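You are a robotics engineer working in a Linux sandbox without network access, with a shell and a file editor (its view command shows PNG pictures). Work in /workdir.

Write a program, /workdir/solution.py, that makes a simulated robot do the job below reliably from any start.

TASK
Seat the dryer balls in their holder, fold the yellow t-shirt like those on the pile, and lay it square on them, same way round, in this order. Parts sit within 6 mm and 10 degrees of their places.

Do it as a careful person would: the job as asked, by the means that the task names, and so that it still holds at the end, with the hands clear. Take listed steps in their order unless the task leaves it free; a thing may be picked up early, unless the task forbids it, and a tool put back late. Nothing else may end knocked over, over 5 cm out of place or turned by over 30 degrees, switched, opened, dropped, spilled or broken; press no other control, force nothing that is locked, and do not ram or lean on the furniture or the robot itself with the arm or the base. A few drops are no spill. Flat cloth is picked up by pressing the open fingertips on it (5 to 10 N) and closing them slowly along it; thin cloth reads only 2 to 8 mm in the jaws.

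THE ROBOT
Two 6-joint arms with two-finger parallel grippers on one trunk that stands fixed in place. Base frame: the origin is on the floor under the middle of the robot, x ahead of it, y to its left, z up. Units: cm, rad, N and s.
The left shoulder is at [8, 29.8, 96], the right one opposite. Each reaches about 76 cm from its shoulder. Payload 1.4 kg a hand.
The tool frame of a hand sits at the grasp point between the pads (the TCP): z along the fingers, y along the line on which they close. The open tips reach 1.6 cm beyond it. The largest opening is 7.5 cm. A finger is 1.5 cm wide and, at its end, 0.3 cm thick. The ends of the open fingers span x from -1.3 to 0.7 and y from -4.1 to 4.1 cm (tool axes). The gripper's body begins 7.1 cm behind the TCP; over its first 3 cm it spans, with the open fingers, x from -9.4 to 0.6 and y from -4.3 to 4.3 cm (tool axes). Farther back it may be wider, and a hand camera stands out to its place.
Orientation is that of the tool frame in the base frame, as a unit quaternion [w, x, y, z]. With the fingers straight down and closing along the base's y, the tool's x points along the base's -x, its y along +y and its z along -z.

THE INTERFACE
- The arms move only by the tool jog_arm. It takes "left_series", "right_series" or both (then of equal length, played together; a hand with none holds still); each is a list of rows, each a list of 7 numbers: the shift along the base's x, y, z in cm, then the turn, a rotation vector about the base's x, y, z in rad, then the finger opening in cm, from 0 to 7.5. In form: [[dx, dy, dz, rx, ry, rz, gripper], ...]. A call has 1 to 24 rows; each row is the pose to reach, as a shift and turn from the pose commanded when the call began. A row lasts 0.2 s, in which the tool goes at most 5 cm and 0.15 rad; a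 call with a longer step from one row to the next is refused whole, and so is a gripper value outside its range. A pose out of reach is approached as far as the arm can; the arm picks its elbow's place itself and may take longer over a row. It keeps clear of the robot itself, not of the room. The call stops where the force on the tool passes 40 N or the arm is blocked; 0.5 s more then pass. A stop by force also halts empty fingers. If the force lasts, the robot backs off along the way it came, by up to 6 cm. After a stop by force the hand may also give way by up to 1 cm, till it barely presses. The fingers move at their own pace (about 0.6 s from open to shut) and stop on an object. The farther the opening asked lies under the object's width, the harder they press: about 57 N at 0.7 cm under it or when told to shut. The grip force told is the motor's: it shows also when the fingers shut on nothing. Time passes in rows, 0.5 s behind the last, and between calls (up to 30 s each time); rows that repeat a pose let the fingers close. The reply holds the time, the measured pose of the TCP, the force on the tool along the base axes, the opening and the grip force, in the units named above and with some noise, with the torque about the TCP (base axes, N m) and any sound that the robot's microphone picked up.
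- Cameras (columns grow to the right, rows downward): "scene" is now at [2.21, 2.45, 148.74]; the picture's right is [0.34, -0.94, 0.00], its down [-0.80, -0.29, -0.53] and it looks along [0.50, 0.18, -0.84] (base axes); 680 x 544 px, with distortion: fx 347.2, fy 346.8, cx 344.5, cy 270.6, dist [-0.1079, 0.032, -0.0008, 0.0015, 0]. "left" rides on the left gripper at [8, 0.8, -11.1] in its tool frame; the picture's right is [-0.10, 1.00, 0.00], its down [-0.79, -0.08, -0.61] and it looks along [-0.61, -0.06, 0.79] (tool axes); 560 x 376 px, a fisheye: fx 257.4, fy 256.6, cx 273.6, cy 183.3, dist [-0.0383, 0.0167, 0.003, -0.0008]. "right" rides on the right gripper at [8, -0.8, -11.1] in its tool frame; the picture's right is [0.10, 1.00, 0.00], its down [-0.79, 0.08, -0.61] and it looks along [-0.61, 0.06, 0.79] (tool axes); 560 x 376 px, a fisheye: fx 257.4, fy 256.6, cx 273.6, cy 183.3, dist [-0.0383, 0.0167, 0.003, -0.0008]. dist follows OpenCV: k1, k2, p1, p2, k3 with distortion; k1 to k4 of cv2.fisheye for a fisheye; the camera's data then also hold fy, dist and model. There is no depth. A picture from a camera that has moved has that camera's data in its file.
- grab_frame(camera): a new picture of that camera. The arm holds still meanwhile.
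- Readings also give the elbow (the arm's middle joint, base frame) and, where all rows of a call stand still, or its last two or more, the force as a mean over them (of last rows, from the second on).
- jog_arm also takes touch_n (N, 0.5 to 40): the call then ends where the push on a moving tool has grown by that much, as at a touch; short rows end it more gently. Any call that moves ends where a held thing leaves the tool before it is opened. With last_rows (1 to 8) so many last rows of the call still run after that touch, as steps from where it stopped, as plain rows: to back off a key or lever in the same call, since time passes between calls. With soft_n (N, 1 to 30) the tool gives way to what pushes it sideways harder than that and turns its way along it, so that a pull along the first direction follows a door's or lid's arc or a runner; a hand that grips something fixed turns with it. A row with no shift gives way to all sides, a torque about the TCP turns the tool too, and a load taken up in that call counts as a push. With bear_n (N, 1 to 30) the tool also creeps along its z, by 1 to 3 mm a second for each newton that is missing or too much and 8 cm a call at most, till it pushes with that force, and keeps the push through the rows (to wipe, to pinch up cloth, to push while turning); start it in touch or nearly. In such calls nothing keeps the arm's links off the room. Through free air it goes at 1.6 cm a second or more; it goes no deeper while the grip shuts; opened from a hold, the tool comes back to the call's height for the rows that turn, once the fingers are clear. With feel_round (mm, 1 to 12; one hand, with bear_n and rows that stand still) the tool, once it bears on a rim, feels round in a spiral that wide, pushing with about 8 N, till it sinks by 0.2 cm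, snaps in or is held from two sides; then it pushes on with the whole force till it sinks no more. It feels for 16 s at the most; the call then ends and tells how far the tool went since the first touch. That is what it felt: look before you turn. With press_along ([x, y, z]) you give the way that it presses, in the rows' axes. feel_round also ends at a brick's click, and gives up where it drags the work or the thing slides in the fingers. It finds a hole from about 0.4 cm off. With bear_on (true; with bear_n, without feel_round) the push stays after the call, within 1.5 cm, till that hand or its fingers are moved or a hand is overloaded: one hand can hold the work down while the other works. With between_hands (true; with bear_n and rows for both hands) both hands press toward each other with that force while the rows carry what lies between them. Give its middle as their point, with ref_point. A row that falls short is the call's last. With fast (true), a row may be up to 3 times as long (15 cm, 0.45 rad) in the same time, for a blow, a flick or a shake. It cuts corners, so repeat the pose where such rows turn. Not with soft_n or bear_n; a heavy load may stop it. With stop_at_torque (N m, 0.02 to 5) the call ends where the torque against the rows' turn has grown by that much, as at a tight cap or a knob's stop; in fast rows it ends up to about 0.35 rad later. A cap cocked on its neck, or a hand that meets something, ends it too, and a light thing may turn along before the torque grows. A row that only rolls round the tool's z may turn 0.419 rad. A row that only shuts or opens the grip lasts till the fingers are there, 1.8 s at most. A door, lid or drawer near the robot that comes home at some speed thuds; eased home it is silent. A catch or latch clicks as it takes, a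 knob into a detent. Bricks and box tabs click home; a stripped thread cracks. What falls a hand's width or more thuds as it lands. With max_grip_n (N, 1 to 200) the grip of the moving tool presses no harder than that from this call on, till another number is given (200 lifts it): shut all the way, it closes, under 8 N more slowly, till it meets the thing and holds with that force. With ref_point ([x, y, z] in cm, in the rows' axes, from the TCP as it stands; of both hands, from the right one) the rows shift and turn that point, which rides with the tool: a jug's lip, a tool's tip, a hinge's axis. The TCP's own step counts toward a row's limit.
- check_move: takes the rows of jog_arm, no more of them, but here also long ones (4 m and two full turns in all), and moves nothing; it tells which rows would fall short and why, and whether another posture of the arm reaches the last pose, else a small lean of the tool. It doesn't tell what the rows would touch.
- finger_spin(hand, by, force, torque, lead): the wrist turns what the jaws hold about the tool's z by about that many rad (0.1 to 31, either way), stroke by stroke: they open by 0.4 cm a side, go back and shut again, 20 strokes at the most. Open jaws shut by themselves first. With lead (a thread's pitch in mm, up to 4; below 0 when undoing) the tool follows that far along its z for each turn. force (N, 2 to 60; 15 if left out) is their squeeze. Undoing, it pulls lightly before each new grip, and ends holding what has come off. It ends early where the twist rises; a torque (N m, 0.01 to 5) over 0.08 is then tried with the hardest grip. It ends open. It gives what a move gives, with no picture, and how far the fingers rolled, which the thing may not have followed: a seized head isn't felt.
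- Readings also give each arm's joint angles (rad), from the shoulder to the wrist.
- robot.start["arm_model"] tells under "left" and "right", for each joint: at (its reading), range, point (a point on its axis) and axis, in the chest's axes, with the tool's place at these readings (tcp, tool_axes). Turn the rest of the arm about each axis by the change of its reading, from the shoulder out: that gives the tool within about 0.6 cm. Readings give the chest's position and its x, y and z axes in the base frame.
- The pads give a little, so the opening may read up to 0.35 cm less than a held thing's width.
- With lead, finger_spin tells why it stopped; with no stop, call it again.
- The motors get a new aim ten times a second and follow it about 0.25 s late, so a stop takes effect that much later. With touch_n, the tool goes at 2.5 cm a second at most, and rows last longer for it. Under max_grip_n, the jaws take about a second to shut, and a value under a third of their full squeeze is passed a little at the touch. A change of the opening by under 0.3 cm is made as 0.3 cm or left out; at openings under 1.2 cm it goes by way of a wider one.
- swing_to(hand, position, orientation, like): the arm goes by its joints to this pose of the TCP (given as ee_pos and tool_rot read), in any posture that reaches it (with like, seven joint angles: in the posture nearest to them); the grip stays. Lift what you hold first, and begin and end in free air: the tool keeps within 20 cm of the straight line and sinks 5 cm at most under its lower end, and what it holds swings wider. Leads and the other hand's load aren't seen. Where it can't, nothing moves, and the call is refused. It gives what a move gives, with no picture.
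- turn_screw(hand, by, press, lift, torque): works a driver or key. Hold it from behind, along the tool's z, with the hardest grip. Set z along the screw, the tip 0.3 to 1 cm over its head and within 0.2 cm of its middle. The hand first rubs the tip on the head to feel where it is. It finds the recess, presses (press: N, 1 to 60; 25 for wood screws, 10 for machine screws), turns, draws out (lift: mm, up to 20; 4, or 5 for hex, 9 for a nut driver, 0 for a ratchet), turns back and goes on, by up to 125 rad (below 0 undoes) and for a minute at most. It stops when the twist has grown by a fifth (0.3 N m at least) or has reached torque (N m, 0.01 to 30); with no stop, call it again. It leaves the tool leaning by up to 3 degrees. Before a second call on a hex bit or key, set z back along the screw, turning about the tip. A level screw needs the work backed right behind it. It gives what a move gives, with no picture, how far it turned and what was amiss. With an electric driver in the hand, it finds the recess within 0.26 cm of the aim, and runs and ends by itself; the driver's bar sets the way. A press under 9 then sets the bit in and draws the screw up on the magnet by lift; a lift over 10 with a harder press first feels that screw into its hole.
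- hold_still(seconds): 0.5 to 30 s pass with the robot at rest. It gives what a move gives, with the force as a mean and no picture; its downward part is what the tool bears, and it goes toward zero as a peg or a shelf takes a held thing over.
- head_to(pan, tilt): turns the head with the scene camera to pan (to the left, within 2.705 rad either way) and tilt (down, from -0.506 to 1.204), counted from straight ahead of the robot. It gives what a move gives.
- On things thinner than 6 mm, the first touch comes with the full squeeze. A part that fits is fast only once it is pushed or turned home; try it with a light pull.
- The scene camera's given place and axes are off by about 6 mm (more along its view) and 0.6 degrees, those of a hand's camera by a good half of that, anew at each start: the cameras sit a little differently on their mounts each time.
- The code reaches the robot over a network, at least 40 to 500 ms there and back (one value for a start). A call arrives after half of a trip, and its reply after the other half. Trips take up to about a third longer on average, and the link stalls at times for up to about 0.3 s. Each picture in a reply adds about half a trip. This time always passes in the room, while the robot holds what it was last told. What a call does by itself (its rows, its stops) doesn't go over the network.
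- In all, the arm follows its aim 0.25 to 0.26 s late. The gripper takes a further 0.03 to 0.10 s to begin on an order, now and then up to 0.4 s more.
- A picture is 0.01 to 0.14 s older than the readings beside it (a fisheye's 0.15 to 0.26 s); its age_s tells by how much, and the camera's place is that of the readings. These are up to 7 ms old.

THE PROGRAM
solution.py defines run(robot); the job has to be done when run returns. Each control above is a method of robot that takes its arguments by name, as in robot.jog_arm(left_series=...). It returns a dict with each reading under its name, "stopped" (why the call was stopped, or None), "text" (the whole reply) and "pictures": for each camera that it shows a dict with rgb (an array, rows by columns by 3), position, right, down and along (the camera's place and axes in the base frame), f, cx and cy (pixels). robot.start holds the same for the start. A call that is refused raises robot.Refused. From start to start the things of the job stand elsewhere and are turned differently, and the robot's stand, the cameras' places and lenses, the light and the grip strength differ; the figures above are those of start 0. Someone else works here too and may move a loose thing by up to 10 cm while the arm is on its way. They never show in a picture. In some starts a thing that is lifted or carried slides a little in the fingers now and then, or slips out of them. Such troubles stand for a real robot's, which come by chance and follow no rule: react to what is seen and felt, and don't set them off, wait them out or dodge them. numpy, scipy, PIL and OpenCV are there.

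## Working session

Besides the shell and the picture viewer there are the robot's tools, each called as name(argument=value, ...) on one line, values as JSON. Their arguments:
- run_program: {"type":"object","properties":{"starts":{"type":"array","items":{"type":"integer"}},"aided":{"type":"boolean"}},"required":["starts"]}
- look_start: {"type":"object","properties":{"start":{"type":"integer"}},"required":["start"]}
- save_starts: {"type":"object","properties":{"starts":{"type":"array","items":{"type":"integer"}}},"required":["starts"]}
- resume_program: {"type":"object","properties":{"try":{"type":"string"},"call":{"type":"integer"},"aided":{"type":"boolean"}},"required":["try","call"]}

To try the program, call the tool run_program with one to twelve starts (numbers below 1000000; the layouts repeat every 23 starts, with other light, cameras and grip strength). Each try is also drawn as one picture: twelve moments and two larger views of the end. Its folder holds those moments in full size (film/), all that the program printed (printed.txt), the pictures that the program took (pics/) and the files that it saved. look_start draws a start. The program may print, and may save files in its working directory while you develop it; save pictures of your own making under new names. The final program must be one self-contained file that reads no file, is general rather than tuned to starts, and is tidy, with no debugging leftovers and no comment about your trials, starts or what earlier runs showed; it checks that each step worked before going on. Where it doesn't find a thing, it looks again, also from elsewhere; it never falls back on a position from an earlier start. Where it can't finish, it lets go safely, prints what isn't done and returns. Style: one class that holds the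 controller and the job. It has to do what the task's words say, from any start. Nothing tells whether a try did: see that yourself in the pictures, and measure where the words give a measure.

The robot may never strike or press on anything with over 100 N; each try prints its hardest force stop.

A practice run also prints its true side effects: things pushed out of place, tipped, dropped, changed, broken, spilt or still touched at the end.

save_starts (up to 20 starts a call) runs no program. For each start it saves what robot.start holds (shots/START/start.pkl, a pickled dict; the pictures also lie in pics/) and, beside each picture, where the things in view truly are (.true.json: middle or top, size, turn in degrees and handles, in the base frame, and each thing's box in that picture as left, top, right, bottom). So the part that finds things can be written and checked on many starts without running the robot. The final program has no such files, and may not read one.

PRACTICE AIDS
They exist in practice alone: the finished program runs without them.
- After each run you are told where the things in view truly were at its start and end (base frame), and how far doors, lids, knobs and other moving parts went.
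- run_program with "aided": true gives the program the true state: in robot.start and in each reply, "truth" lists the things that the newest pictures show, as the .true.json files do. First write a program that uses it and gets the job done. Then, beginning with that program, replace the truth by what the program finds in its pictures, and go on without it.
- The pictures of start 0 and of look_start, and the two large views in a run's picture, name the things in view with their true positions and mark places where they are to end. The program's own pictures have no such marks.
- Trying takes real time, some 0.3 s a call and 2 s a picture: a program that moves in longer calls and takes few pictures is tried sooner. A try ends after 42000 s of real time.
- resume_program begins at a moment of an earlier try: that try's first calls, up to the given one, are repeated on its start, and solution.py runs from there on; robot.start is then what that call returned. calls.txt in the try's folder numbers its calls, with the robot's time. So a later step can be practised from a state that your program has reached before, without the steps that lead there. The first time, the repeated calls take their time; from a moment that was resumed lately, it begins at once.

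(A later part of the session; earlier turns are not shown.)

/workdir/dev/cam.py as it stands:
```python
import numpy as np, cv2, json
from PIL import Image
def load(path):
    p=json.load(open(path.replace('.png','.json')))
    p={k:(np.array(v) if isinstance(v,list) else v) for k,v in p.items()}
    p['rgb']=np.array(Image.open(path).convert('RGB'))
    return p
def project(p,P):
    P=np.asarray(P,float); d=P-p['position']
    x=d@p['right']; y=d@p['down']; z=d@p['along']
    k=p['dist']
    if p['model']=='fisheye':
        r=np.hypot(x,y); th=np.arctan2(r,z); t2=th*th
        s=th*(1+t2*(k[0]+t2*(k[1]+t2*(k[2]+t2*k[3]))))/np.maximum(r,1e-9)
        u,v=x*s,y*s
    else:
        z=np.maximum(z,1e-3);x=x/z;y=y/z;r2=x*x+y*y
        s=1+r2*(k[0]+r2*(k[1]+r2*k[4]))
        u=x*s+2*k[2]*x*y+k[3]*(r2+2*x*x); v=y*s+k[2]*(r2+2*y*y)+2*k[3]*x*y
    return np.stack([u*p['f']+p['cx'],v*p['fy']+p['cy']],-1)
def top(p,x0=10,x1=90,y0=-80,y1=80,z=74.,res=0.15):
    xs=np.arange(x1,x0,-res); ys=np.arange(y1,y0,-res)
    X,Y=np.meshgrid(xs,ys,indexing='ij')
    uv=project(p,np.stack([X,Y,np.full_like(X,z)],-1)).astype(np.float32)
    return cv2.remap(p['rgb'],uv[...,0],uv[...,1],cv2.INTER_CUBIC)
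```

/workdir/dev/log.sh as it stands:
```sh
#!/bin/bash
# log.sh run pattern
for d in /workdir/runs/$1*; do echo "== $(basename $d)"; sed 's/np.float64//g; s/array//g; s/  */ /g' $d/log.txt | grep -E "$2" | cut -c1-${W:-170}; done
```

View /tmp/a.png

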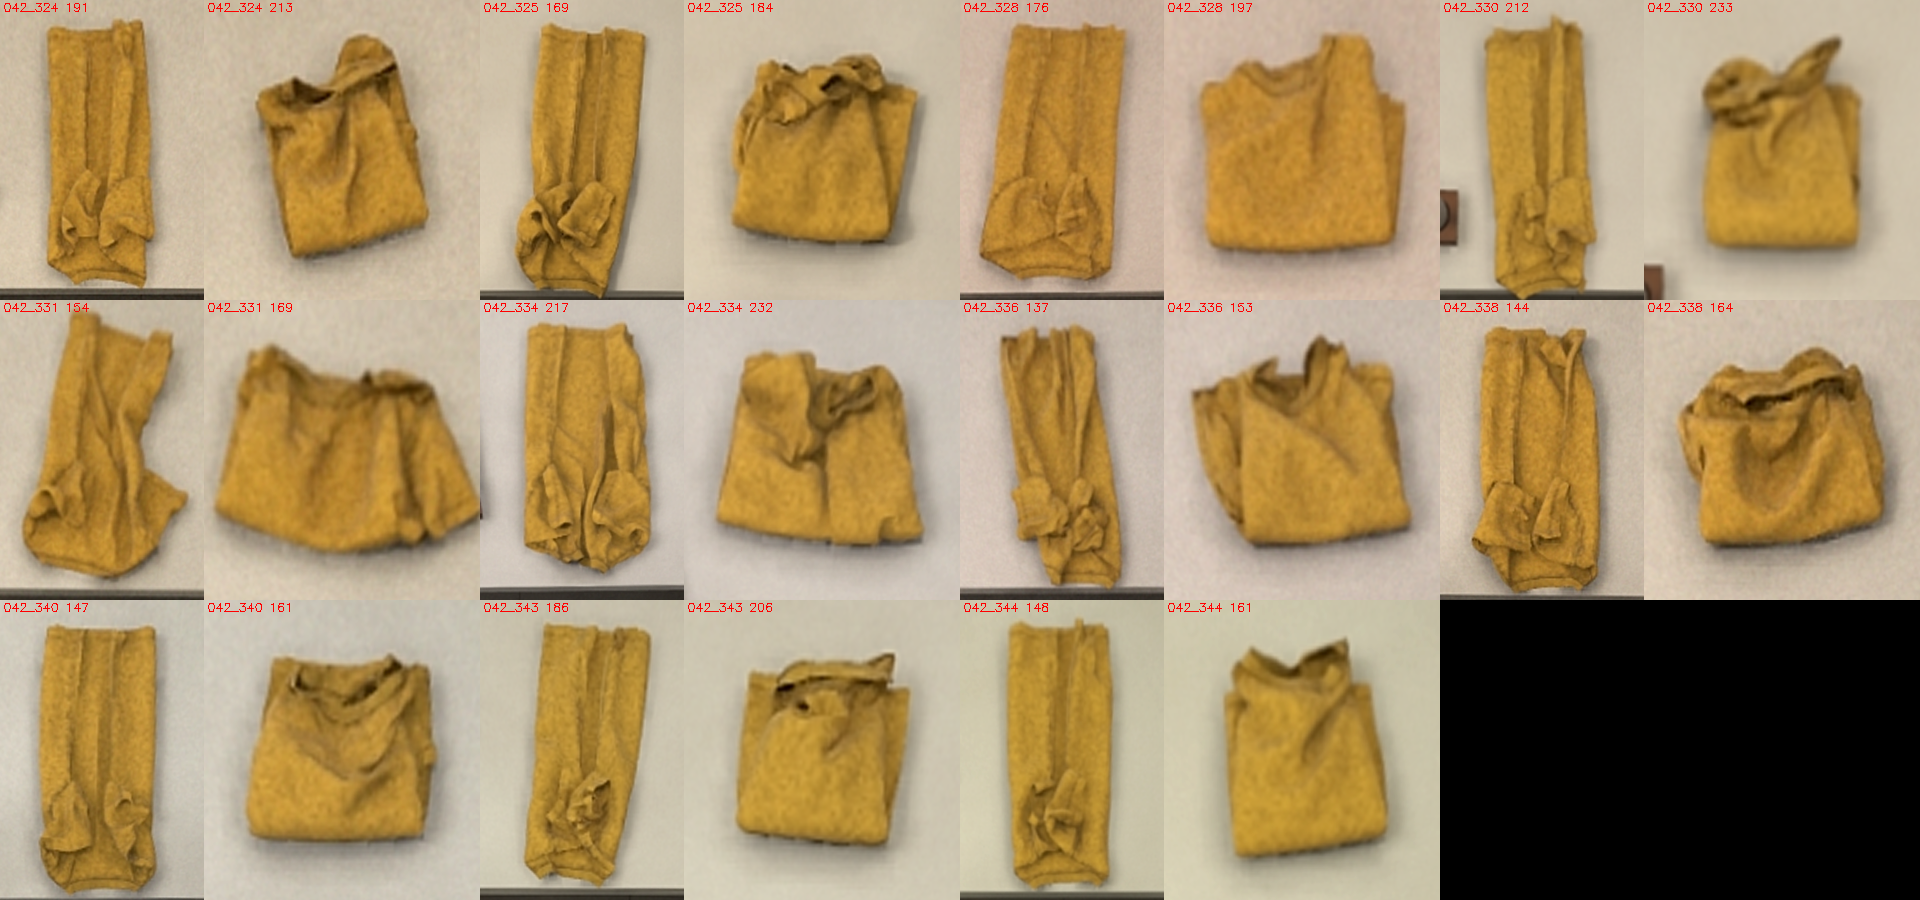

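```bash
cd /workdir; ls -lt dev/sim | head -40; wc -l dev/sim/*.py | tail -1; cat dev/sim/cloth.py 2>/dev/null | head -220
```

```text
total 100
-rw-r--r-- 1 agent agent  1522 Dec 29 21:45 w1.py
-rw-r--r-- 1 agent agent  1255 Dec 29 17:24 z5.py
-rw-r--r-- 1 agent agent   916 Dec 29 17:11 z4.py
-rw-r--r-- 1 agent agent  1206 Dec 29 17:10 z3.py
-rw-r--r-- 1 agent agent   519 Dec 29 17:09 z2.py
-rw-r--r-- 1 agent agent  1160 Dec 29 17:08 z1.py
-rw-r--r-- 1 agent agent   808 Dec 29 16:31 y4.py
-rw-r--r-- 1 agent agent  4606 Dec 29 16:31 common.py
-rw-r--r-- 1 agent agent   562 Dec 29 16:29 y3.py
-rw-r--r-- 1 agent agent  1069 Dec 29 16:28 y2.py
-rw-r--r-- 1 agent agent  1054 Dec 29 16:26 y1.py
-rw-r--r-- 1 agent agent   411 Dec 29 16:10 x8.py
-rw-r--r-- 1 agent agent  1010 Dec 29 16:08 x7.py
-rw-r--r-- 1 agent agent  1316 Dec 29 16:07 x6.py
-rw-r--r-- 1 agent agent   759 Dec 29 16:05 x5.py
-rw-r--r-- 1 agent agent  1033 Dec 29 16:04 x4.py
-rw-r--r-- 1 agent agent  1173 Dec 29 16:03 x3.py
-rw-r--r-- 1 agent agent   496 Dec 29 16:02 x2.py
-rw-r--r-- 1 agent agent  1466 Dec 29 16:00 x1.py
-rw-r--r-- 1 agent agent  1277 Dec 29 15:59 cal2.py
-rw-r--r-- 1 agent agent 11248 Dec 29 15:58 cloth.py
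-rw-r--r-- 1 agent agent  1487 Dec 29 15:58 cal1.py
  539 total
"""A rough stand-in for the shirt: springs, bending, friction. For screening motions only."""
import os
os.environ['OPENBLAS_NUM_THREADS']='1'
import numpy as np, cv2, copy
from scipy import sparse
from scipy.spatial import Delaunay, cKDTree
from scipy.spatial.transform import Rotation as Rot, Slerp
F=np.float32
HALF=[(0,0),(0,13.6),(22.6,14.2),(22.3,18.6),(28.7,21.7),(33.5,11.5),(37.3,5),(36.3,2.5),(36.1,0)]
OUT=np.array(HALF+[(a,-b) for a,b in HALF[-2:0:-1]],float)
def sd(p): 
    c=(OUT*100).astype(np.float32); return np.array([cv2.pointPolygonTest(c,(float(a*100),float(b*100)),True)/100 for a,b in p])
def mesh(h):
    B=[]
    for a,b in zip(OUT,np.roll(OUT,-1,0)):
        n=max(1,round(np.linalg.norm(b-a)/h)); B+=[a+(b-a)*k/n for k in range(n)]
    I=np.array([(0.87*h*i,h*(j+0.5*(i%2))) for i in range(40) for j in range(-25,25)]); I=I[sd(I)>0.6*h]
    P=np.r_[B,I]
    for _ in range(6):
        T=Delaunay(P).simplices; T=T[sd(P[T].mean(1))>0.1]
        E=np.unique(np.sort(np.r_[T[:,:2],T[:,1:],T[:,::2]],1),axis=0)
        A=sparse.coo_matrix((np.ones(2*len(E)),(E.ravel(),E[:,::-1].ravel()))).tocsr()
        Pn=(A@P)/np.asarray(A.sum(1)); P0=P; P=P.copy(); P[len(B):]=Pn[len(B):]
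    P=P0; u,v=P[T[:,1]]-P[T[:,0]],P[T[:,2]]-P[T[:,0]]; ar=(u[:,0]*v[:,1]-u[:,1]*v[:,0])/2
    T[ar<0]=T[ar<0][:,::-1]
    return P,T,E,abs(ar)
_M={}
def dot(a,b): return np.einsum('ij,ij->i',a,b)
def cross(a,b): return np.stack([a[:,1]*b[:,2]-a[:,2]*b[:,1],a[:,2]*b[:,0]-a[:,0]*b[:,2],a[:,0]*b[:,1]-a[:,1]*b[:,0]],1)
class Cloth:
    def __init__(s,Lg=1.6,mu=0.4,muc=0.5,h=1.35,th=0.36,comp=0.1,air=3.0,k=5e5,seed=0):
        if h not in _M: _M[h]=mesh(h)
        s.P,s.T,s.E,ar=_M[h]; P,T,E=s.P,s.T,s.E; N=s.N=len(P); s.mu,s.muc,s.th,s.comp,s.air,s.k=mu,muc,th,comp,air,k
        s.dt=7e-4; m=0.866*h*h
        s.D=sparse.csr_matrix((np.tile([1,-1],len(E)).astype(F),(np.repeat(np.arange(len(E)),2),E.ravel()))); s.Dt=s.D.T.tocsr()
        s.L=np.linalg.norm(P[E[:,0]]-P[E[:,1]],axis=1).astype(F)
        opp={}
        for t,tri in enumerate(T):
            for i in range(3): opp.setdefault(tuple(sorted((tri[i],tri[(i+1)%3]))),[]).append((tri[(i+2)%3],t))
        r,c,w=[],[],[]; cot=lambda u,v:(u@v)/abs(u[0]*v[1]-u[1]*v[0]); n=0
        for (i,j),o in opp.items():
            if len(o)<2: continue
            (p,t0),(q,t1)=o; e=P[j]-P[i]
            c01,c02,c03,c04=cot(e,P[p]-P[i]),cot(e,P[q]-P[i]),cot(-e,P[p]-P[j]),cot(-e,P[q]-P[j])
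            r+=[n]*4; c+=[i,j,p,q]; w+=list(np.array([c03+c04,c01+c02,-c01-c03,-c02-c04])/np.sqrt(ar[t0]+ar[t1])); n+=1
        K=sparse.csr_matrix((w,(r,c))); s.Q=((K.T@K)*(981*Lg**3/m)).astype(F).tocsr()
        s.cb=F(min(0.012,0.5/s.dt/abs(s.Q).sum(1).max())); s.C=P[T].mean(1); s.edge=-99; s.pile=None; s.held={}; s.t=0; s.rng=np.random.default_rng(seed); s.press={}
        s.key=np.zeros(0,int); s.ft=np.zeros((0,3),F)
    def flat(s,hem,yaw,noise=0.03,flip=False):
        u=np.array([np.cos(np.radians(yaw)),np.sin(np.radians(yaw))]); B=np.array([u,[-u[1],u[0]]])
        s.x=np.c_[hem+(s.P*(1,-1 if flip else 1))@B,s.th/2+noise*s.rng.random(s.N)].astype(F); s.v=np.zeros_like(s.x); return s
    def copy(s):
        c=copy.copy(s)
        for k in ('x','v','held','key','ft','rng','press'): setattr(c,k,copy.deepcopy(getattr(s,k)))
        return c
    def detect(s):
        x,T=s.x,s.T; X=x[T]
        pr=cKDTree(x).sparse_distance_matrix(cKDTree(X.mean(1)),1.05,output_type='ndarray'); i,t=pr['i'],pr['j']
        d=s.P[i]-s.C[t]; k=dot(d,d)>4.2; i,t=i[k],t[k]
        if s.held:
            hm=np.zeros(s.N,bool)
            for h in s.held.values(): hm[h['i']]=True
            k=~hm[i]&(hm[T[t]].sum(1)<2); i,t=i[k],t[k]
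        a=X[t,0]; u=X[t,1]-a; v=X[t,2]-a; p=x[i]-a; n=cross(u,v); nn=dot(n,n)+1e-9
        b1=dot(cross(p,v),n)/nn; b2=dot(cross(u,p),n)/nn; n/=np.sqrt(nn)[:,None]; h=dot(p,n); W=np.c_[1-b1-b2,b1,b2]
        k=(W.min(1)>-0.12)&(abs(h)<s.th+0.25); i,t,W,n,h=i[k],t[k],W[k],n[k],h[k]
        key=i*10000+t; o=np.argsort(key); i,t,W,n,h,key=i[o],t[o],W[o],n[o],h[o],key[o]
        sg=np.where(h>0,1,-1).astype(F); ft=np.zeros((len(i),3),F)
        if len(s.key) and len(key):
            j=np.minimum(np.searchsorted(s.key,key),len(s.key)-1); k=s.key[j]==key; sg[k]=s.sg[j[k]]; ft[k]=s.ft[j[k]]
        s.key,s.sg,s.ft,s.n=key,sg,ft,n*sg[:,None]; M=len(i)
        s.J=sparse.csr_matrix((np.c_[np.ones(M),-W].astype(F).ravel(),np.c_[i,T[t]].ravel(),np.arange(M+1)*4),shape=(M,s.N)); s.Jt=s.J.T.tocsr()
        cnt=np.bincount(np.c_[i,T[t]].ravel(),abs(np.c_[np.ones(M),W]).ravel(),s.N); s.w=(1/np.maximum(1,np.maximum(cnt[i],cnt[T[t]].max(1,initial=0))/3)).astype(F)
        fn=cross(X[:,1]-X[:,0],X[:,2]-X[:,0]); vn=np.stack([np.bincount(T.ravel(),np.repeat(fn[:,k],3),s.N) for k in range(3)],1); s.vn=(vn/np.linalg.norm(vn,axis=1)[:,None]).astype(F)
        # ground planes
        r=s.th/2; dx=s.edge+0.5-x[:,0]; dz=x[:,2]+0.5
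        q=np.c_[-np.maximum(dx,0),0*dx,np.maximum(dz,0)]; q[(dx<=0)&(dz<=0)]=(0,0,1e-3); L=np.linalg.norm(q,axis=1)+1e-9; g=q/L[:,None]; dist=L-0.5-r; mu=np.full(s.N,s.mu)
        s.planes=[(g.astype(F),(dot(g,x)-dist).astype(F),mu.astype(F),slice(None))]
        if s.pile is not None:
            c,yaw=s.pile; u=np.array([np.cos(np.radians(yaw)),np.sin(np.radians(yaw))]); B=np.array([u,[-u[1],u[0]]])
            l=(x[:,:2]-c)@B.T; q=np.c_[(l-np.clip(l,(-7.6,-6.6),(7.6,6.6)))@B,np.maximum(x[:,2]-1.9,0)]; L=np.linalg.norm(q,axis=1)+1e-9; k=np.where(L<3.2)[0]
            if len(k): g=q[k]/L[k,None]; s.planes.append((g.astype(F),(dot(g,x[k])-(L[k]-2-r)).astype(F),np.full(len(k),s.muc,F),k))
    def sub(s,targets):
        x,v,dt=s.x,s.v,F(s.dt)
        d=s.D@x; l=np.sqrt(dot(d,d))+F(1e-6); e=l-s.L; e=np.where(e<0,e*F(s.comp),e)
        dv=s.D@v; t=(F(s.k)*e+F(60)*dot(dv,d)/l)/l
        f=-(s.Dt@(d*t[:,None]))-s.Q@(x+s.cb*v)
        f[:,2]-=981; f-=s.vn*(F(s.air)*dot(s.vn,v))[:,None]+F(0.5)*v
        if len(s.key):
            n=s.n; rv=s.J@v; vn=dot(rv,n); pen=F(s.th)-dot(s.J@x,n)
            fn=np.maximum(F(1.2e5)*pen-F(120)*vn,0)*(pen>0)*s.w
            ft=s.ft-(rv-n*vn[:,None])*(F(1.2e5)*dt*s.w)[:,None]; lim=F(s.muc)*fn
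            ft*=np.minimum(1,lim/(np.sqrt(dot(ft,ft))+F(1e-6)))[:,None]; s.ft=ft
            fv=ft-(rv-n*vn[:,None])*(F(60)*s.w)[:,None]; fv*=np.minimum(1,lim/(np.sqrt(dot(fv,fv))+F(1e-6)))[:,None]
            f+=s.Jt@(n*fn[:,None]+fv)
        v+=f*dt
        for g,o,mu,k in s.planes:
            vv=v[k]; vn=dot(vv,g); j=np.maximum(-(dot(x[k],g)-o)*F(0.5)/dt-vn,0); vt=vv-g*vn[:,None]
            v[k]=vv+g*j[:,None]-vt*np.minimum(1,mu*j/(np.sqrt(dot(vt,vt))+F(1e-6)))[:,None]
        for i,vel in targets: v[i]=vel
        x+=v*dt
    def run(s,T,poses=None):
        """poses: {hand: fn(t) -> (tip, rot)}"""
        K=12; n=max(1,round(T/(K*s.dt)))
        for q in range(n):
            s.detect(); tg=[]
            for hand,h in s.held.items():
                if poses and hand in poses: h['tip'],h['rot']=poses[hand]((q+1)/n)
                h['k']=min(1,h['k']+K*s.dt/0.5); loc=h['l0']+(h['l1']-h['l0'])*h['k']
                p=h['tip']+h['rot'].apply(loc); p[:,2]=np.maximum(p[:,2],s.th/2 if h['tip'][0]>s.edge else -99)
                tg.append((h['i'],((p-s.x[h['i']])/(K*s.dt)).astype(F)))
            for _ in range(K): s.sub(tg)
        s.t+=T; return s
    def pinch(s,spots,width=3.5,z=0.0):
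        """spots: {hand: (xy, heading of the closing line)}. The tool's turns count from here."""
        for hand,(xy,ang) in spots.items():
            u=np.array([np.cos(np.radians(ang)),np.sin(np.radians(ang)),0]); w=np.array([-u[1],u[0],0]); tip=np.array([*xy,z]); d=s.x-tip
            i=np.where((abs(d@u)<width/2+0.1)&(abs(d@w)<0.85))[0]; c=d[i]@u; zz=d[i,2]
            both=c.max()>0.25*width and c.min()<-0.25*width
            if both or True:
                lay=0.35*np.minimum(zz,1.2)
                l1=np.outer(d[i]@w,w)+np.outer(np.clip(c,-0.2,0.2)+np.sign(c)*lay*0.5,u)+np.outer(s.th/2+lay+np.maximum(width/2-abs(c),0)*0.9,[0,0,1])
            s.held[hand]=dict(i=i,l0=d[i],l1=l1,k=0,tip=tip,rot=Rot.identity())
        return s.run(0.6)
    def move(s,paths,speed=15):
        """paths: {hand: [tip or (tip, turn)]}; speed in cm/s"""
        for stage in zip(*paths.values()):
            fn,T={},0.05
            for hand,p in zip(paths,stage):
                h=s.held[hand]; tip,rot=p if isinstance(p,tuple) and isinstance(p[1],Rot) else (p,h['rot']); tip=np.array(tip,float)
                rv=(rot*h['rot'].inv()).as_rotvec(); T=max(T,np.linalg.norm(tip-h['tip'])/speed,np.linalg.norm(rv)/0.7)
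                fn[hand]=lambda k,a=h['tip'],b=tip,r=h['rot'],rv=rv:(a+(b-a)*k,Rot.from_rotvec(rv*k)*r)
            s.run(T,fn)
        return s
    def release(s,*hands,T=0.7):
        for h in hands or list(s.held): del s.held[h]
        return s.run(T)
    def draw(s,c=None,D=56,S=260,text='',side=False):
        x=s.x.astype(float); c=(x[:,:2].min(0)+x[:,:2].max(0))/2 if c is None else np.array(c,float); k=2*S/D; im=np.full((2*S,2*S,3),190,np.uint8)
        px=lambda p:np.round(np.stack([S-(p[...,1]-c[1])*k,S-(p[...,0]-c[0]+0.3*(p[...,2] if p.shape[-1]>2 else 0))*k],-1)).astype(np.int32)
        if s.edge>0: im[max(0,px(np.array([s.edge,0]))[1]):]=70
        if s.pile is not None:
            u=np.array([np.cos(np.radians(s.pile[1])),np.sin(np.radians(s.pile[1]))]); cv2.fillConvexPoly(im,px(np.c_[s.pile[0]+np.array([(9.6,8.6),(-9.6,8.6),(-9.6,-8.6),(9.6,-8.6)])@np.array([u,[-u[1],u[0]]]),[4]*4]),(150,60,60))
        X=x[s.T]; n=cross(X[:,1]-X[:,0],X[:,2]-X[:,0]); n/=np.linalg.norm(n,axis=1)[:,None]+1e-9; up=n@np.array([-0.3,0,1])>0; sh=0.35+0.65*np.clip((n*np.where(up,1,-1)[:,None])@np.array([0.35,0.4,0.85]),0,1); Q=px(X)
        bd=sd(s.P)<0.01 if not hasattr(s,'bd') else s.bd; s.bd=bd
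        for t in np.argsort(X[:,:,2].mean(1)):
            cv2.fillConvexPoly(im,Q[t],tuple(float(v) for v in np.array((225,170,40) if up[t] else (215,200,90))*sh[t]))
            if bd[s.T[t]].sum()==2: cv2.polylines(im,[Q[t][bd[s.T[t]]]],False,(70,40,0),2)
        for h in s.held.values(): cv2.circle(im,tuple(px(h['tip'])),5,(0,0,255),-1)
        im=cv2.resize(im,(S,S),interpolation=cv2.INTER_AREA)
        for j,l in enumerate(text.split('\n')): cv2.putText(im,l,(2,10+11*j),0,0.36,(200,0,0),1)
        return im
    def widths(s,hem,yaw,st=(2,8,14,20,26,31)):
        u=np.array([np.cos(np.radians(yaw)),np.sin(np.radians(yaw))]); p=np.r_[s.x,s.x[s.E].mean(1)][:,:2]-hem; a,b=p@u,p@np.array([-u[1],u[0]]); a0=a[abs(b)<4].min()
        return np.array([[b[abs(a-a0-q)<1].max(initial=0),-b[abs(a-a0-q)<1].min(initial=0)] for q in st]).T
def sheet(rows,path='/tmp/a.png'):
    from PIL import Image
    n=max(map(len,rows)); Image.fromarray(np.vstack([np.hstack(r+[r[0]*0]*(n-len(r))) for r in rows])).save(path)
def par(fn,args):
    import multiprocessing as mp
    with mp.get_context('fork').Pool(2) as p: return p.starmap(fn,args,chunksize=1)
def lean(t,d): return Rot.from_rotvec(np.array([np.sin(np.radians(d)),-np.cos(np.radians(d)),0])*np.radians(t))
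def zrot(a): return Rot.from_euler('z',a,degrees=True)
def toward(a): return np.array([np.cos(np.radians(a)),np.sin(np.radians(a))])
np.set_printoptions(precision=1,suppress=True,linewidth=170)
```

```bash
cd /workdir; cat dev/sim/common.py; cat dev/sim/w1.py; cat dev/sim/z5.py; cat dev/sim/y4.py; python3 dev/sides.py 043_start362 043_start355 043_start348 043_start359 043_start356
```

```text
from cloth import *
ENS=[dict(Lg=1.1,mu=0.15,k=5e5),dict(Lg=1.1,mu=0.3,k=2e5),dict(Lg=1.5,mu=0.15,k=2e5),dict(Lg=1.5,mu=0.3,k=5e5)]
O=np.zeros(2)
def new(e,seed=0): return Cloth(**ENS[e],seed=seed).flat(O,0)
def pts(c): return np.r_[c.x,c.x[c.E].mean(1),c.x[c.T].mean(1)][:,:2]
def rect(c):
    im=np.zeros((600,600),np.uint8); m=c.x[:,:2].mean(0)
    for t in np.round((c.x[c.T][:,:,:2]-m)*10+300).astype(np.int32): cv2.fillConvexPoly(im,t,1)
    ct=max(cv2.findContours(im,0,1)[0],key=len); P=(ct[:,0]-300)/10+m
    return P,im.sum()/100
def packet(c,yaw=0):
    P,area=rect(c); loc=lambda y:P@np.array([toward(y),toward(y+90)]).T
    y=min(yaw+np.arange(-44,45.),key=lambda y:np.ptp(loc(y),axis=0).prod()); l=loc(y); L,W=np.ptp(l,axis=0)
    return (l.min(0)+l.max(0))/2@np.array([toward(y),toward(y+90)]),y,L,W,area/L/W
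def ptext(c,yaw=0):
    m,y,L,W,f=packet(c,yaw); return f'L{L:.1f} W{W:.1f} fill{f:.2f} y{y:.0f} z{c.x[:,2].max():.1f}'
def near(c,a,b): return c.x[np.linalg.norm(c.P-(a,b),axis=1).argmin(),:2].astype(float)
def arc(b0,b1,ts,h=0.9,z0=0.8): 
    mid,r=(b0+b1)/2,(b0-b1)/2; return [(mid+r*toward(t)[0],z0+h*abs(r)*toward(t)[1]) for t in ts]
def wtext(c): 
    w=c.widths(O,0); return f'{w[0]}\n{w[1]}'
import pickle
def cached(name,fn):
    p=f'/tmp/sim_{name}.pkl'
    if not os.path.exists(p): pickle.dump(fn(),open(p,'wb'))
    return pickle.load(open(p,'rb'))
def strip(e,hem=6.3,end=0.3,ln=35):
    c=new(e)
    for s in (1,-1):
        a,b=near(c,26.5,20*s); b*=s; a2,b2=near(c,1,12.6*s); b2*=s; c.pinch({'c':((a,s*b),90),'h':((a2,s*b2),0)})
        ts=(35,80,130)
        c.move({'c':[(a,s*q,z) for q,z in arc(b,end,ts)+[(end,2.3)]],'h':[((a2-0.5,s*q,z),lean(ln*t,90*s)) for (q,z),t in zip(arc(b2,hem,ts)+[(hem,1.5)],(0.2,0.5,0.8,1))]},16); c.release()
    return c
def half(c,kind,inb=2.0,ang=0,taut=0.6,over=2.0,ln=0,width=3.2,hz=2.6):
    P=pts(c); top=P[:,0].max(); hem=P[abs(P[:,1])<4,0].min(); sp={}
    for s in (1,-1):
        if kind=='hem': b=(s*P[abs(P[:,0]-hem-3)<1,1]).max()-inb; a=P[abs(P[:,1]-s*b)<0.5,0].min()+1.1
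        else: b=(s*P[abs(P[:,0]-top+6)<1,1]).max()-inb; a=P[abs(P[:,1]-s*b)<0.5,0].max()-1.0
        sp[s]=(a,s*b)
    c.pinch({s:(sp[s],ang*s) for s in sp},width); paths={}
    for s,(a,b) in sp.items():
        end=top-over-1.1 if kind=='hem' else hem+top-a-over
        paths[s]=[((q,b+s*taut,z),lean(ln*t,180 if kind=='hem' else 0)) for (q,z),t in zip(arc(a,end,(20,45,70,95,120,150),0.85)+[(end,hz)],(0,0.2,0.4,0.6,0.8,1,1))]
    c.move(paths,17); return c.release()
def go(f,*a): return f(*a)
def pack(e): return cached(f'pack{e}',lambda:half(cached(f'strip{e}',lambda:strip(e)),'hem',2.2,0,ln=-40,over=1.5))
def inside(c,p,d):
    P,_=rect(c); G=p+np.stack(np.meshgrid(*[np.arange(-7,7,0.2)]*2),-1).reshape(-1,2); ct=(P*100).astype(np.float32)
    ok=np.array([cv2.pointPolygonTest(ct,(float(a*100),float(b*100)),True) for a,b in G])>d*100; G=G[ok]; return G[np.linalg.norm(G-p,axis=1).argmin()]
def R2(a): return np.array([toward(a),toward(a+90)])
def score(c):
    m,y,L,W,f=packet(c,c.pile[1]); d=(m-c.pile[0])@R2(c.pile[1]).T; return f'{ptext(c,c.pile[1])}\noff{d}'
def rot(c,ang,to):
    m=packet(c)[0]; c.x[:,:2]=(c.x[:,:2]-m)@R2(ang)+to; c.v*=0; c.key=c.key[:0]; return c
def shp(e): return rot(cached(f'shq{e}',lambda:half(cached(f'stripn{e}',lambda:strip(e,5.3,-1.5)),'sh',2,0,ln=40)),180,(0,0))
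def hd(u): return np.degrees(np.arctan2(u[1],u[0]))
def un(u): return u/np.linalg.norm(u)
def stripn(e): return cached(f'stripn{e}',lambda:strip(e,5.3,-1.5))
def shoulders(c,b=6.0,d=1.0,ang=0,taut=0.6,fw=25,inw=28,hk=0.85,hz=2.6,width=3.2,over=2.0,pull=0,sp=17,tug=0):
    P=pts(c); top=P[:,0].max(); hem=P[abs(P[:,1])<4,0].min(); q=P[abs(P[:,0]-top+6)<1,1]; mid=(q.max()+q.min())/2
    S={s:(P[abs(P[:,1]-mid-s*b)<0.5,0].max()-d,mid+s*b) for s in ((1,-1) if b else (0,))}
    c.pinch({s:(S[s],ang*s) for s in S},width); paths={}
    for s,(a,y) in S.items():
        end=hem+pull+top-a-over; R=lambda t:lean(fw*t,180)*lean(inw*abs(s),-90*s)
        paths[s]=[((a+pull*0.2-0.5,y+s*taut,4),R(0)),((a+pull-2.2,y+s*taut,8),R(0))]
        paths[s]+=[((q,y+s*taut,z),R(t)) for (q,z),t in zip(arc(a+pull,end,(60,90,120,150),hk)+[(end-tug,hz)],(0,0.2,0.5,0.8,1))]
    c.move(paths,sp); return c.release()
def press(c,k,xy,ang,gap=7.5):
    u=np.array([*toward(ang),0]); w=np.array([-u[1],u[0],0]); tip=np.array([*xy,0.]); d=c.x-tip
    i=np.where((abs(abs(d@u)-gap/2)<0.7)&(abs(d@w)<0.9))[0]; l1=d[i].copy(); l1[:,2]=np.minimum(l1[:,2],0.2+0.45*l1[:,2])
    c.held[k]=dict(i=i,l0=d[i],l1=l1,k=0,tip=tip,rot=Rot.identity()); return c.run(0.6)
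from common import *
PC=np.array([0.,-40.])
def carry(e,prof,tilt=(45,10),top=29,d=1.1,sp=14,again=0,pyaw=0):
    c=shp(e); c.pile=(PC,pyaw); m,y,L,W,f=packet(c)
    spot=inside(c,m+np.array([-L/2,-W/2])@R2(y),d); loc=(spot-m)@R2(y).T; goal=PC+loc@R2(pyaw); back=un(PC-goal); b0=un(m-spot); turn=zrot(pyaw-y)
    c.pinch({'r':(spot,hd(b0))},4); ims=[]
    P=lambda p,z,t,r=zrot(0):((*p,z),lean(t,-15)*r)
    c.move({'r':[P(spot+1*b0,4,0),P(spot+5*b0,13,10),P(spot+10*b0,21,25),P(spot+12*b0,top+2,tilt[0])]},sp)
    lay=[P(goal+k*back,4+z,np.interp(k,(2,22),tilt[::-1]),turn) for k,z in prof]
    c.move({'r':[P(goal+prof[0][0]*back,top+2,tilt[0],turn)]},sp); ims.append(c.draw(PC,D=44,S=150,text=f'{c.x[:,2].min():.1f}'))
    c.move({'r':lay},sp*0.8)
    for _ in range(again):
        c.move({'r':lay[::-1]},sp); c.move({'r':lay},sp*0.8)
    c.release(); ims.append(c.draw(PC,D=34,S=150,text=score(c).replace(' fill',' f').replace(' y','\ny')))
    return ims
A=[(22,26),(21,21),(15,15),(7.5,8),(1.5,2.8),(1.1,1.6)]
B=[(25,26),(22,21),(14,15),(7.5,9),(1.5,2.8),(1.1,1.6)]
C=[(18,26),(14,21),(8,15),(3.5,8),(1.1,2.8),(1.1,1.6)]
if __name__=='__main__':
    V=[dict(prof=A),dict(prof=B),dict(prof=C),dict(prof=B,tilt=(0,0)),dict(prof=B,again=1)]
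    R=par(go,[(lambda:0,)]) if 0 else None
    def f(e,kw): return carry(e,**kw)
    import __main__; __main__.f=f
    R=par(f,[(e,v) for v in V for e in range(4)])
    sheet([[shp(e).draw(D=34,S=150,text=ptext(shp(e)).replace(' y','\ny'))]+sum(R[e::4],[]) for e in range(4)])
from z3 import *
FL=7.7
def stag(c,s,hem,g=(26.3,19.3),ha=1.4,wait=8,hb=12.1):
    P=lambda a,b,z=None:(hem-a,s*b) if z is None else (hem-a,s*b,z)
    q=near(c,g[0],-g[1]*s); a,b=hem-q[0],q[1]*s
    end=FL+0.7-0.78*(b-FL)
    c.pinch({'c':(P(a,b),160*s)},3.2)
    c.move({'c':[P(a,b-2,3.5),P(a,wait,5)]},15)
    q=near(c,ha,-hb*s); q0=c.P[np.linalg.norm(c.P-(ha,-hb*s),axis=1).argmin()]; a2,b2=hem-q[0]+ha-q0[0],q[1]*s+hb-abs(q0[1])
    c.pinch({'h':(P(a2,b2),71*s)},3.2); e2=FL+0.7-0.78*(b2-FL)
    H=[P(a2-0.4,u,z) for u,z in arc(b2,e2,(35,80,130),0.8)+[(e2,1.5)]]
    C=[P(a,wait+(end-wait)*k,z) for k,z in ((0.15,5.5),(0.45,6),(0.8,4.8),(1,2.3))]
    c.move({'c':C,'h':H},15); c.release('c',T=0.4); return c.release()
def f5(e,kw):
    kw=dict(kw); over=kw.pop('over',0); hem=60
    c=Cloth(**HARD[e]).flat(np.array([hem,0.]),180); c.edge=hem-37.3+over if over else -99; c.run(0.6)
    for s in (1,-1): stag(c,s,hem,**kw)
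    try: w=c.widths(np.array([hem,0.]),180)
    except ValueError: w=['','']
    return [c.draw((42,0),text=f'o{over} '+' '.join(f'{k}{v}' for k,v in kw.items()).replace(', ',',')+f'\n{w[0]}\n{w[1]}',S=190,D=48)]
if __name__=='__main__':
    table([dict(),dict(ha=4),dict(ha=7),dict(over=5),dict(over=7),dict(g=(27,16.5))],f5,4)
from y2 import *
def f(e,v):
    c=cached(f'one{e}',lambda:side2(new(e),1))
    if v==0: press(c,0,(19,5.5),0); c.move({0:[(19,13.5,0)]},6); t='slide one hand a19'
    if v==1: press(c,0,(22,5),0); c.move({0:[(22,13,0)]},6); t='slide one hand a22'
    if v==2: press(c,0,(8,6),0); press(c,1,(29,5),0); c.move({0:[(8,14,0)],1:[(29,13,0)]},6); t='two'
    if v>2:
        c=pickle.load(open(f'/tmp/sim_y2_{e}_0.pkl','rb')); c.x[:,:2]=-c.x[:,:2]+(65,0); c.key=c.key[:0]; c.edge=33; c.run(1.0)
        if v==3: return c.draw(D=50,text='over')
        x=(0,0,0,0,47,53)[v]; press(c,0,(x,0),90); c.move({0:[(x+8,0,0)]},6); t=f'push {x}'
    c.release(); return c.draw(D=50,text=t)
if __name__=='__main__':
    n=6; r=par(f,[(e,v) for e in range(4) for v in range(n)]); sheet([r[i:i+n] for i in range(0,len(r),n)])
```

View /tmp/a.png

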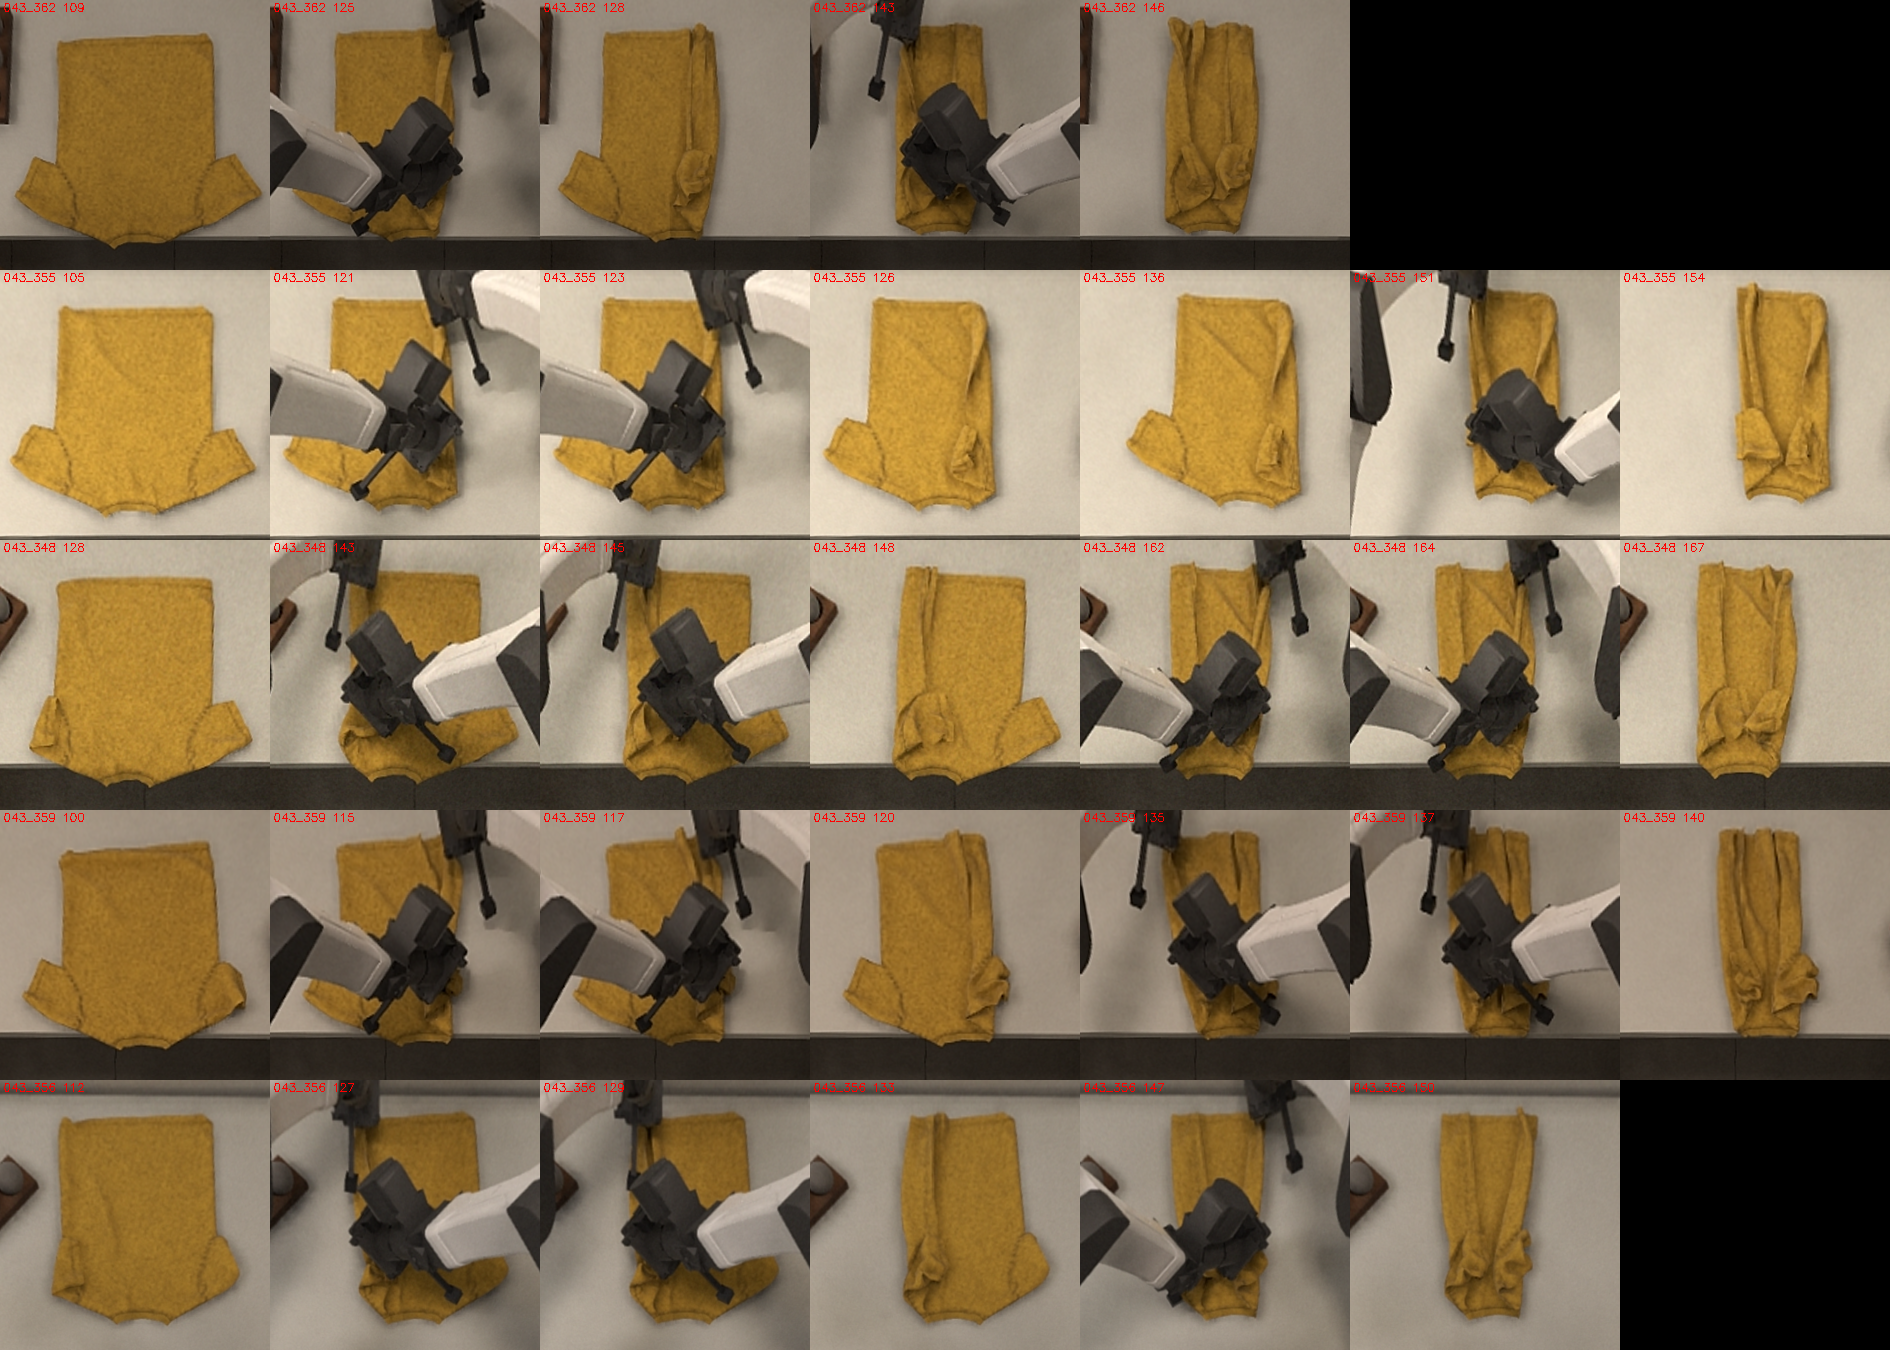

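```bash
cd /workdir; ls -d src* ; for r in 034 035 036 037 038 039 040 041; do echo $r $(ls -d runs/${r}_* | wc -l) $(grep -l SIDE runs/${r}_*/log.txt | wc -l) $(grep -h SIDE runs/${r}_*/log.txt | head -2 | tr '\n' ' '); done; ls runs/041_* -d; ls $(ls -d runs/041_* | head -1); for v in src_v*; do echo == $v; grep -n -A16 'def fold_routes' $v/d_job.py; done
```

```text
src
src_v1
src_v2
src_v3
src_v3b
src_v4a
src_v5
034 1 0
035 1 0
036 1 0
037 1 0
038 1 1 SIDE left left 1.44 11.86 6.04 SIDE left right 26.96 18.86 0.58
039 8 0
040 1 1 SIDE left left 1.23 12.05 5.19 r 61.94 SIDE left right 27.24 19.39 -0.54 r 54.78
041 12 12 SIDE right right 1.64 12.58 5.22 r 62.39 SIDE right left 27.12 20.31 -0.97 r 55.57
runs/041_start299
runs/041_start300
runs/041_start302
runs/041_start303
runs/041_start304
runs/041_start306
runs/041_start310
runs/041_start312
runs/041_start314
runs/041_start316
runs/041_start318
runs/041_start319
calls.txt
film
film.png
log.txt
pics
printed.txt
solution.py
== src_v1
== src_v2
== src_v3
== src_v3b
== src_v4a
228:    def fold_routes(self, frame, side, spots):
229-        """Each hand's way over the fold line. The sleeve's begins in the air and ends a little short."""
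230-        mirror, routes = vec(1, -SIDE[side]), {}
231-        for hand, spot in spots.items():
232-            a, b = self.in_frame(frame, spot) * mirror
233-            end = FOLD_LINE + 0.7 - 0.8 * (b - FOLD_LINE)
234-            if hand == side:
235-                route = [(a, b, 0)] + [(a - 0.3, *point) for point in arc(b, end, 0.8, (35, 80, 130)) + [(end, 1.5)]]
236-            else:
237-                route = [(a, 9 + (end - 5.5) * k, z) for k, z in ((0, 5), (0.2, 5.2), (0.5, 5), (0.8, 4), (1, 2.6))]
238-            routes[hand] = [at(placed(point[:2] * mirror, frame.origin, frame.yaw), TABLE + point[2])
239-                            for point in np.array(route)]
240-            note('SIDE', side, hand, a, b, end, 'r', distance(hand, spot))  #DBG
241-        return routes
242-
243-    def fold_side(self, frame, side):
244-        """Folds one side in. The hand from across lifts the sleeve out of the other arm's way first."""
== src_v5
228:    def fold_routes(self, frame, side, spots):
229-        """Each hand's way over the fold line. The sleeve's begins in the air, where that hand waits."""
230-        mirror, routes = vec(1, -SIDE[side]), {}
231-        for hand, spot in spots.items():
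232-            a, b = self.in_frame(frame, spot) * mirror
233-            if hand == side:
234-                end = FOLD_LINE - 0.5 - (b - FOLD_LINE)
235-                route = [(a, b, 0)] + [(a - 0.3, *point) for point in arc(b, end, 0.8, (35, 80, 130)) + [(end, 1.5)]]
236-            else:
237-                wait, end = min(12, b - 3), FOLD_LINE + 0.5 - 0.65 * (b - FOLD_LINE)
238-                route = [(a, wait + (end - wait) * k, z) for k, z in ((0, 3), (0.2, 4.5), (0.5, 5), (0.8, 4), (1, 2.6))]
239-            routes[hand] = [at(placed(point[:2] * mirror, frame.origin, frame.yaw), TABLE + point[2])
240-                            for point in np.array(route)]
241-            note('SIDE', side, hand, a, b, end, 'r', distance(hand, spot))  #DBG
242-        return routes
243-
244-    def fold_side(self, frame, side, hands):
```

```bash
cd /workdir; S=300 C=4 python3 dev/packs.py 041; W=200 dev/log.sh 041 'SIDE|edges' | head -80
```

```text
== 041_start299
SIDE right right 1.64 12.58 5.22 r 62.39
SIDE right left 27.12 20.31 -0.97 r 55.57
 edges [(2, 13.6, 10.2), (6, 13.7, 12.3), (10, 13.7, 13.3), (18, 13.4, 10.4), (26, 16.1, 12.1), (31, 16.5, 12.9)]
SIDE right right 4.82 10.15 7.16 r 60.4
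SIDE right left 26.42 10.72 6.7 r 48.53
 edges [(2, 14.2, 9.0), (6, 14.1, 11.3), (10, 13.7, 11.1), (18, 13.0, 8.8), (26, 15.9, 9.1), (31, 16.1, 9.7)]
SIDE left left 1.36 12.13 5.58 r 59.38
SIDE left right 27.01 16.69 1.93 r 59.47
 edges [(2, 7.9, 9.1), (6, 8.1, 10.4), (10, 8.5, 11.3), (18, 8.4, 7.9), (26, 10.2, 7.4), (31, 8.6, 6.9)]
== 041_start300
SIDE left left 3.26 12.72 5.11 r 62.0
SIDE left right 27.83 19.22 -0.09 r 48.07
 edges [(2, 14.9, 12.9), (6, 14.9, 13.3), (10, 14.5, 13.5), (18, 13.6, 13.8), (26, 13.6, 16.2), (31, 12.0, 17.6)]
SIDE left left 3.05 13.71 4.31 r 61.72
SIDE left right 25.86 12.01 5.67 r 44.15
 edges [(2, 8.7, 12.1), (6, 8.9, 12.7), (10, 9.3, 13.1), (18, 10.0, 13.6), (26, 10.8, 16.4), (31, 10.6, 17.6)]
SIDE right right 1.74 11.6 6.0 r 59.71
SIDE right left 27.18 15.32 3.02 r 61.42
 edges [(2, 0.0, 0.0), (6, 0.0, 0.0), (10, 0.0, 0.0), (18, 0.0, 0.0), (26, 11.6, 10.5), (31, 10.7, 10.7)]
== 041_start302
SIDE left left 2.83 13.01 4.87 r 62.18
SIDE left right 27.83 20.44 -1.07 r 56.48
 edges [(2, 14.8, 12.5), (6, 14.3, 14.1), (10, 14.0, 14.4), (18, 11.2, 14.2), (26, 11.6, 17.5), (31, 12.7, 19.0)]
SIDE left left 2.77 13.41 4.55 r 62.07
SIDE left right 26.48 10.14 7.17 r 50.78
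 edges [(2, 9.6, 12.8), (6, 9.7, 14.2), (10, 9.6, 14.4), (18, 9.1, 14.1), (26, 8.8, 17.3), (31, 9.6, 18.6)]
SIDE right right 10.45 12.52 5.27 r 61.92
SIDE right left 29.89 16.03 2.46 r 62.0
 edges [(2, 10.3, 7.6), (6, 10.3, 7.7), (10, 10.1, 7.3), (18, 9.2, 8.3), (26, 9.5, 10.1), (31, 9.4, 8.7)]
== 041_start303
SIDE left left 1.86 13.19 4.73 r 60.23
SIDE left right 28.73 19.94 -0.67 r 43.67
 edges [(2, 0.6, 12.8), (6, 8.5, 13.3), (10, 12.4, 13.7), (18, 11.5, 14.5), (26, 11.5, 22.3), (31, 12.2, 21.2)]
SIDE left left 10.32 10.56 6.83 r 54.8
SIDE left right 26.93 10.3 7.04 r 37.62
 edges [(2, 8.4, 12.2), (6, 11.5, 12.7), (10, 10.0, 13.0), (18, 11.1, 13.9), (26, 11.9, 21.9), (31, 12.6, 21.0)]
SIDE left left 6.33 9.88 7.37 r 58.38
SIDE left right 26.52 10.69 6.73 r 38.19
 edges [(2, 12.8, 12.2), (6, 12.3, 12.7), (10, 11.6, 12.8), (18, 10.5, 13.5), (26, 7.5, 21.3), (31, 9.4, 20.4)]
== 041_start304
SIDE left left 1.9 12.77 5.06 r 61.85
SIDE left right 28.3 19.96 -0.69 r 54.66
 edges [(2, 17.3, 10.5), (6, 16.8, 12.5), (10, 16.0, 12.5), (18, 12.1, 13.1), (26, 12.0, 15.8), (31, 12.9, 16.2)]
SIDE left left 3.0 15.7 2.72 r 59.67
SIDE left right 26.47 10.52 6.86 r 49.36
 edges [(2, 8.4, 10.3), (6, 8.4, 12.3), (10, 8.7, 12.3), (18, 9.3, 13.0), (26, 8.6, 15.6), (31, 9.5, 16.2)]
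SIDE right right 5.82 12.28 5.46 r 59.7
SIDE right left 26.71 15.63 2.78 r 61.56
 edges [(2, 6.3, 8.2), (6, 6.3, 6.9), (10, 6.5, 7.7), (18, 7.1, 7.9), (26, 7.1, 8.3), (31, 8.2, 7.9)]
== 041_start306
SIDE right right 1.83 13.35 4.6 r 58.71
SIDE right left 27.82 17.8 1.04 r 56.2
 edges [(2, 13.8, 13.2), (6, 13.8, 13.0), (10, 13.8, 13.0), (18, 14.0, 12.2), (26, 16.4, 12.8), (31, 17.4, 11.6)]
SIDE right right 2.23 11.55 6.04 r 58.88
SIDE right left 26.03 11.6 6.0 r 52.17
 edges [(2, 13.0, 10.0), (6, 13.0, 10.6), (10, 13.2, 11.0), (18, 13.4, 11.4), (26, 15.4, 11.2), (31, 16.6, 11.0)]
SIDE left left 0.87 12.6 5.2 r 59.58
SIDE left right 26.86 15.24 3.09 r 54.2
 edges [(2, 2.2, 7.0), (6, 13.2, 8.2), (10, 16.0, 9.0), (18, 13.0, 10.0), (26, 12.6, 10.2), (31, 14.2, 10.0)]
SIDE left left 9.06 14.61 3.59 r 51.17
SIDE left right 30.06 12.84 5.01 r 50.42
 edges [(2, 0.0, 0.0), (6, 0.0, 0.0), (10, 0.0, 0.0), (18, 0.0, 0.0), (26, 3.4, 0.0), (31, 12.4, 10.2)]
SIDE left left 29.87 10.64 6.77 r 34.25
SIDE left right 30.67 11.04 6.45 r 48.59
 edges [(2, 0.0, 0.0), (6, 0.0, 0.0), (10, 0.0, 0.0), (18, 0.0, 0.0), (26, 11.2, 0.0), (31, 12.4, 10.2)]
== 041_start310
SIDE left left 4.26 13.19 4.73 r 58.95
SIDE left right 26.39 15.64 2.77 r 57.64
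 edges [(2, 14.2, 12.7), (6, 15.7, 13.0), (10, 15.5, 13.1), (18, 14.3, 13.2), (26, 13.8, 18.5), (31, 11.1, 17.8)]
SIDE left left 4.76 13.92 4.14 r 58.31
SIDE left right 26.75 12.36 5.39 r 54.61
 edges [(2, 7.0, 12.7), (6, 7.0, 12.9), (10, 6.9, 12.8), (18, 7.4, 13.0), (26, 9.4, 18.6), (31, 6.8, 17.4)]
SIDE right right 1.48 12.06 5.63 r 58.03
SIDE right left 26.85 16.51 2.07 r 55.09
 edges [(2, 3.3, 5.9), (6, 4.2, 11.8), (10, 5.8, 15.2), (18, 7.6, 9.8), (26, 10.2, 11.7), (31, 6.3, 12.6)]
SIDE right right 9.6 13.59 4.41 r 49.9
SIDE right left 26.83 10.49 6.88 r 50.4
 edges [(2, 3.8, 8.5), (6, 4.1, 7.3), (10, 5.4, 4.1), (18, 0.0, 0.0), (26, 0.0, 0.0), (31, 0.0, 0.0)]
== 041_start312
```

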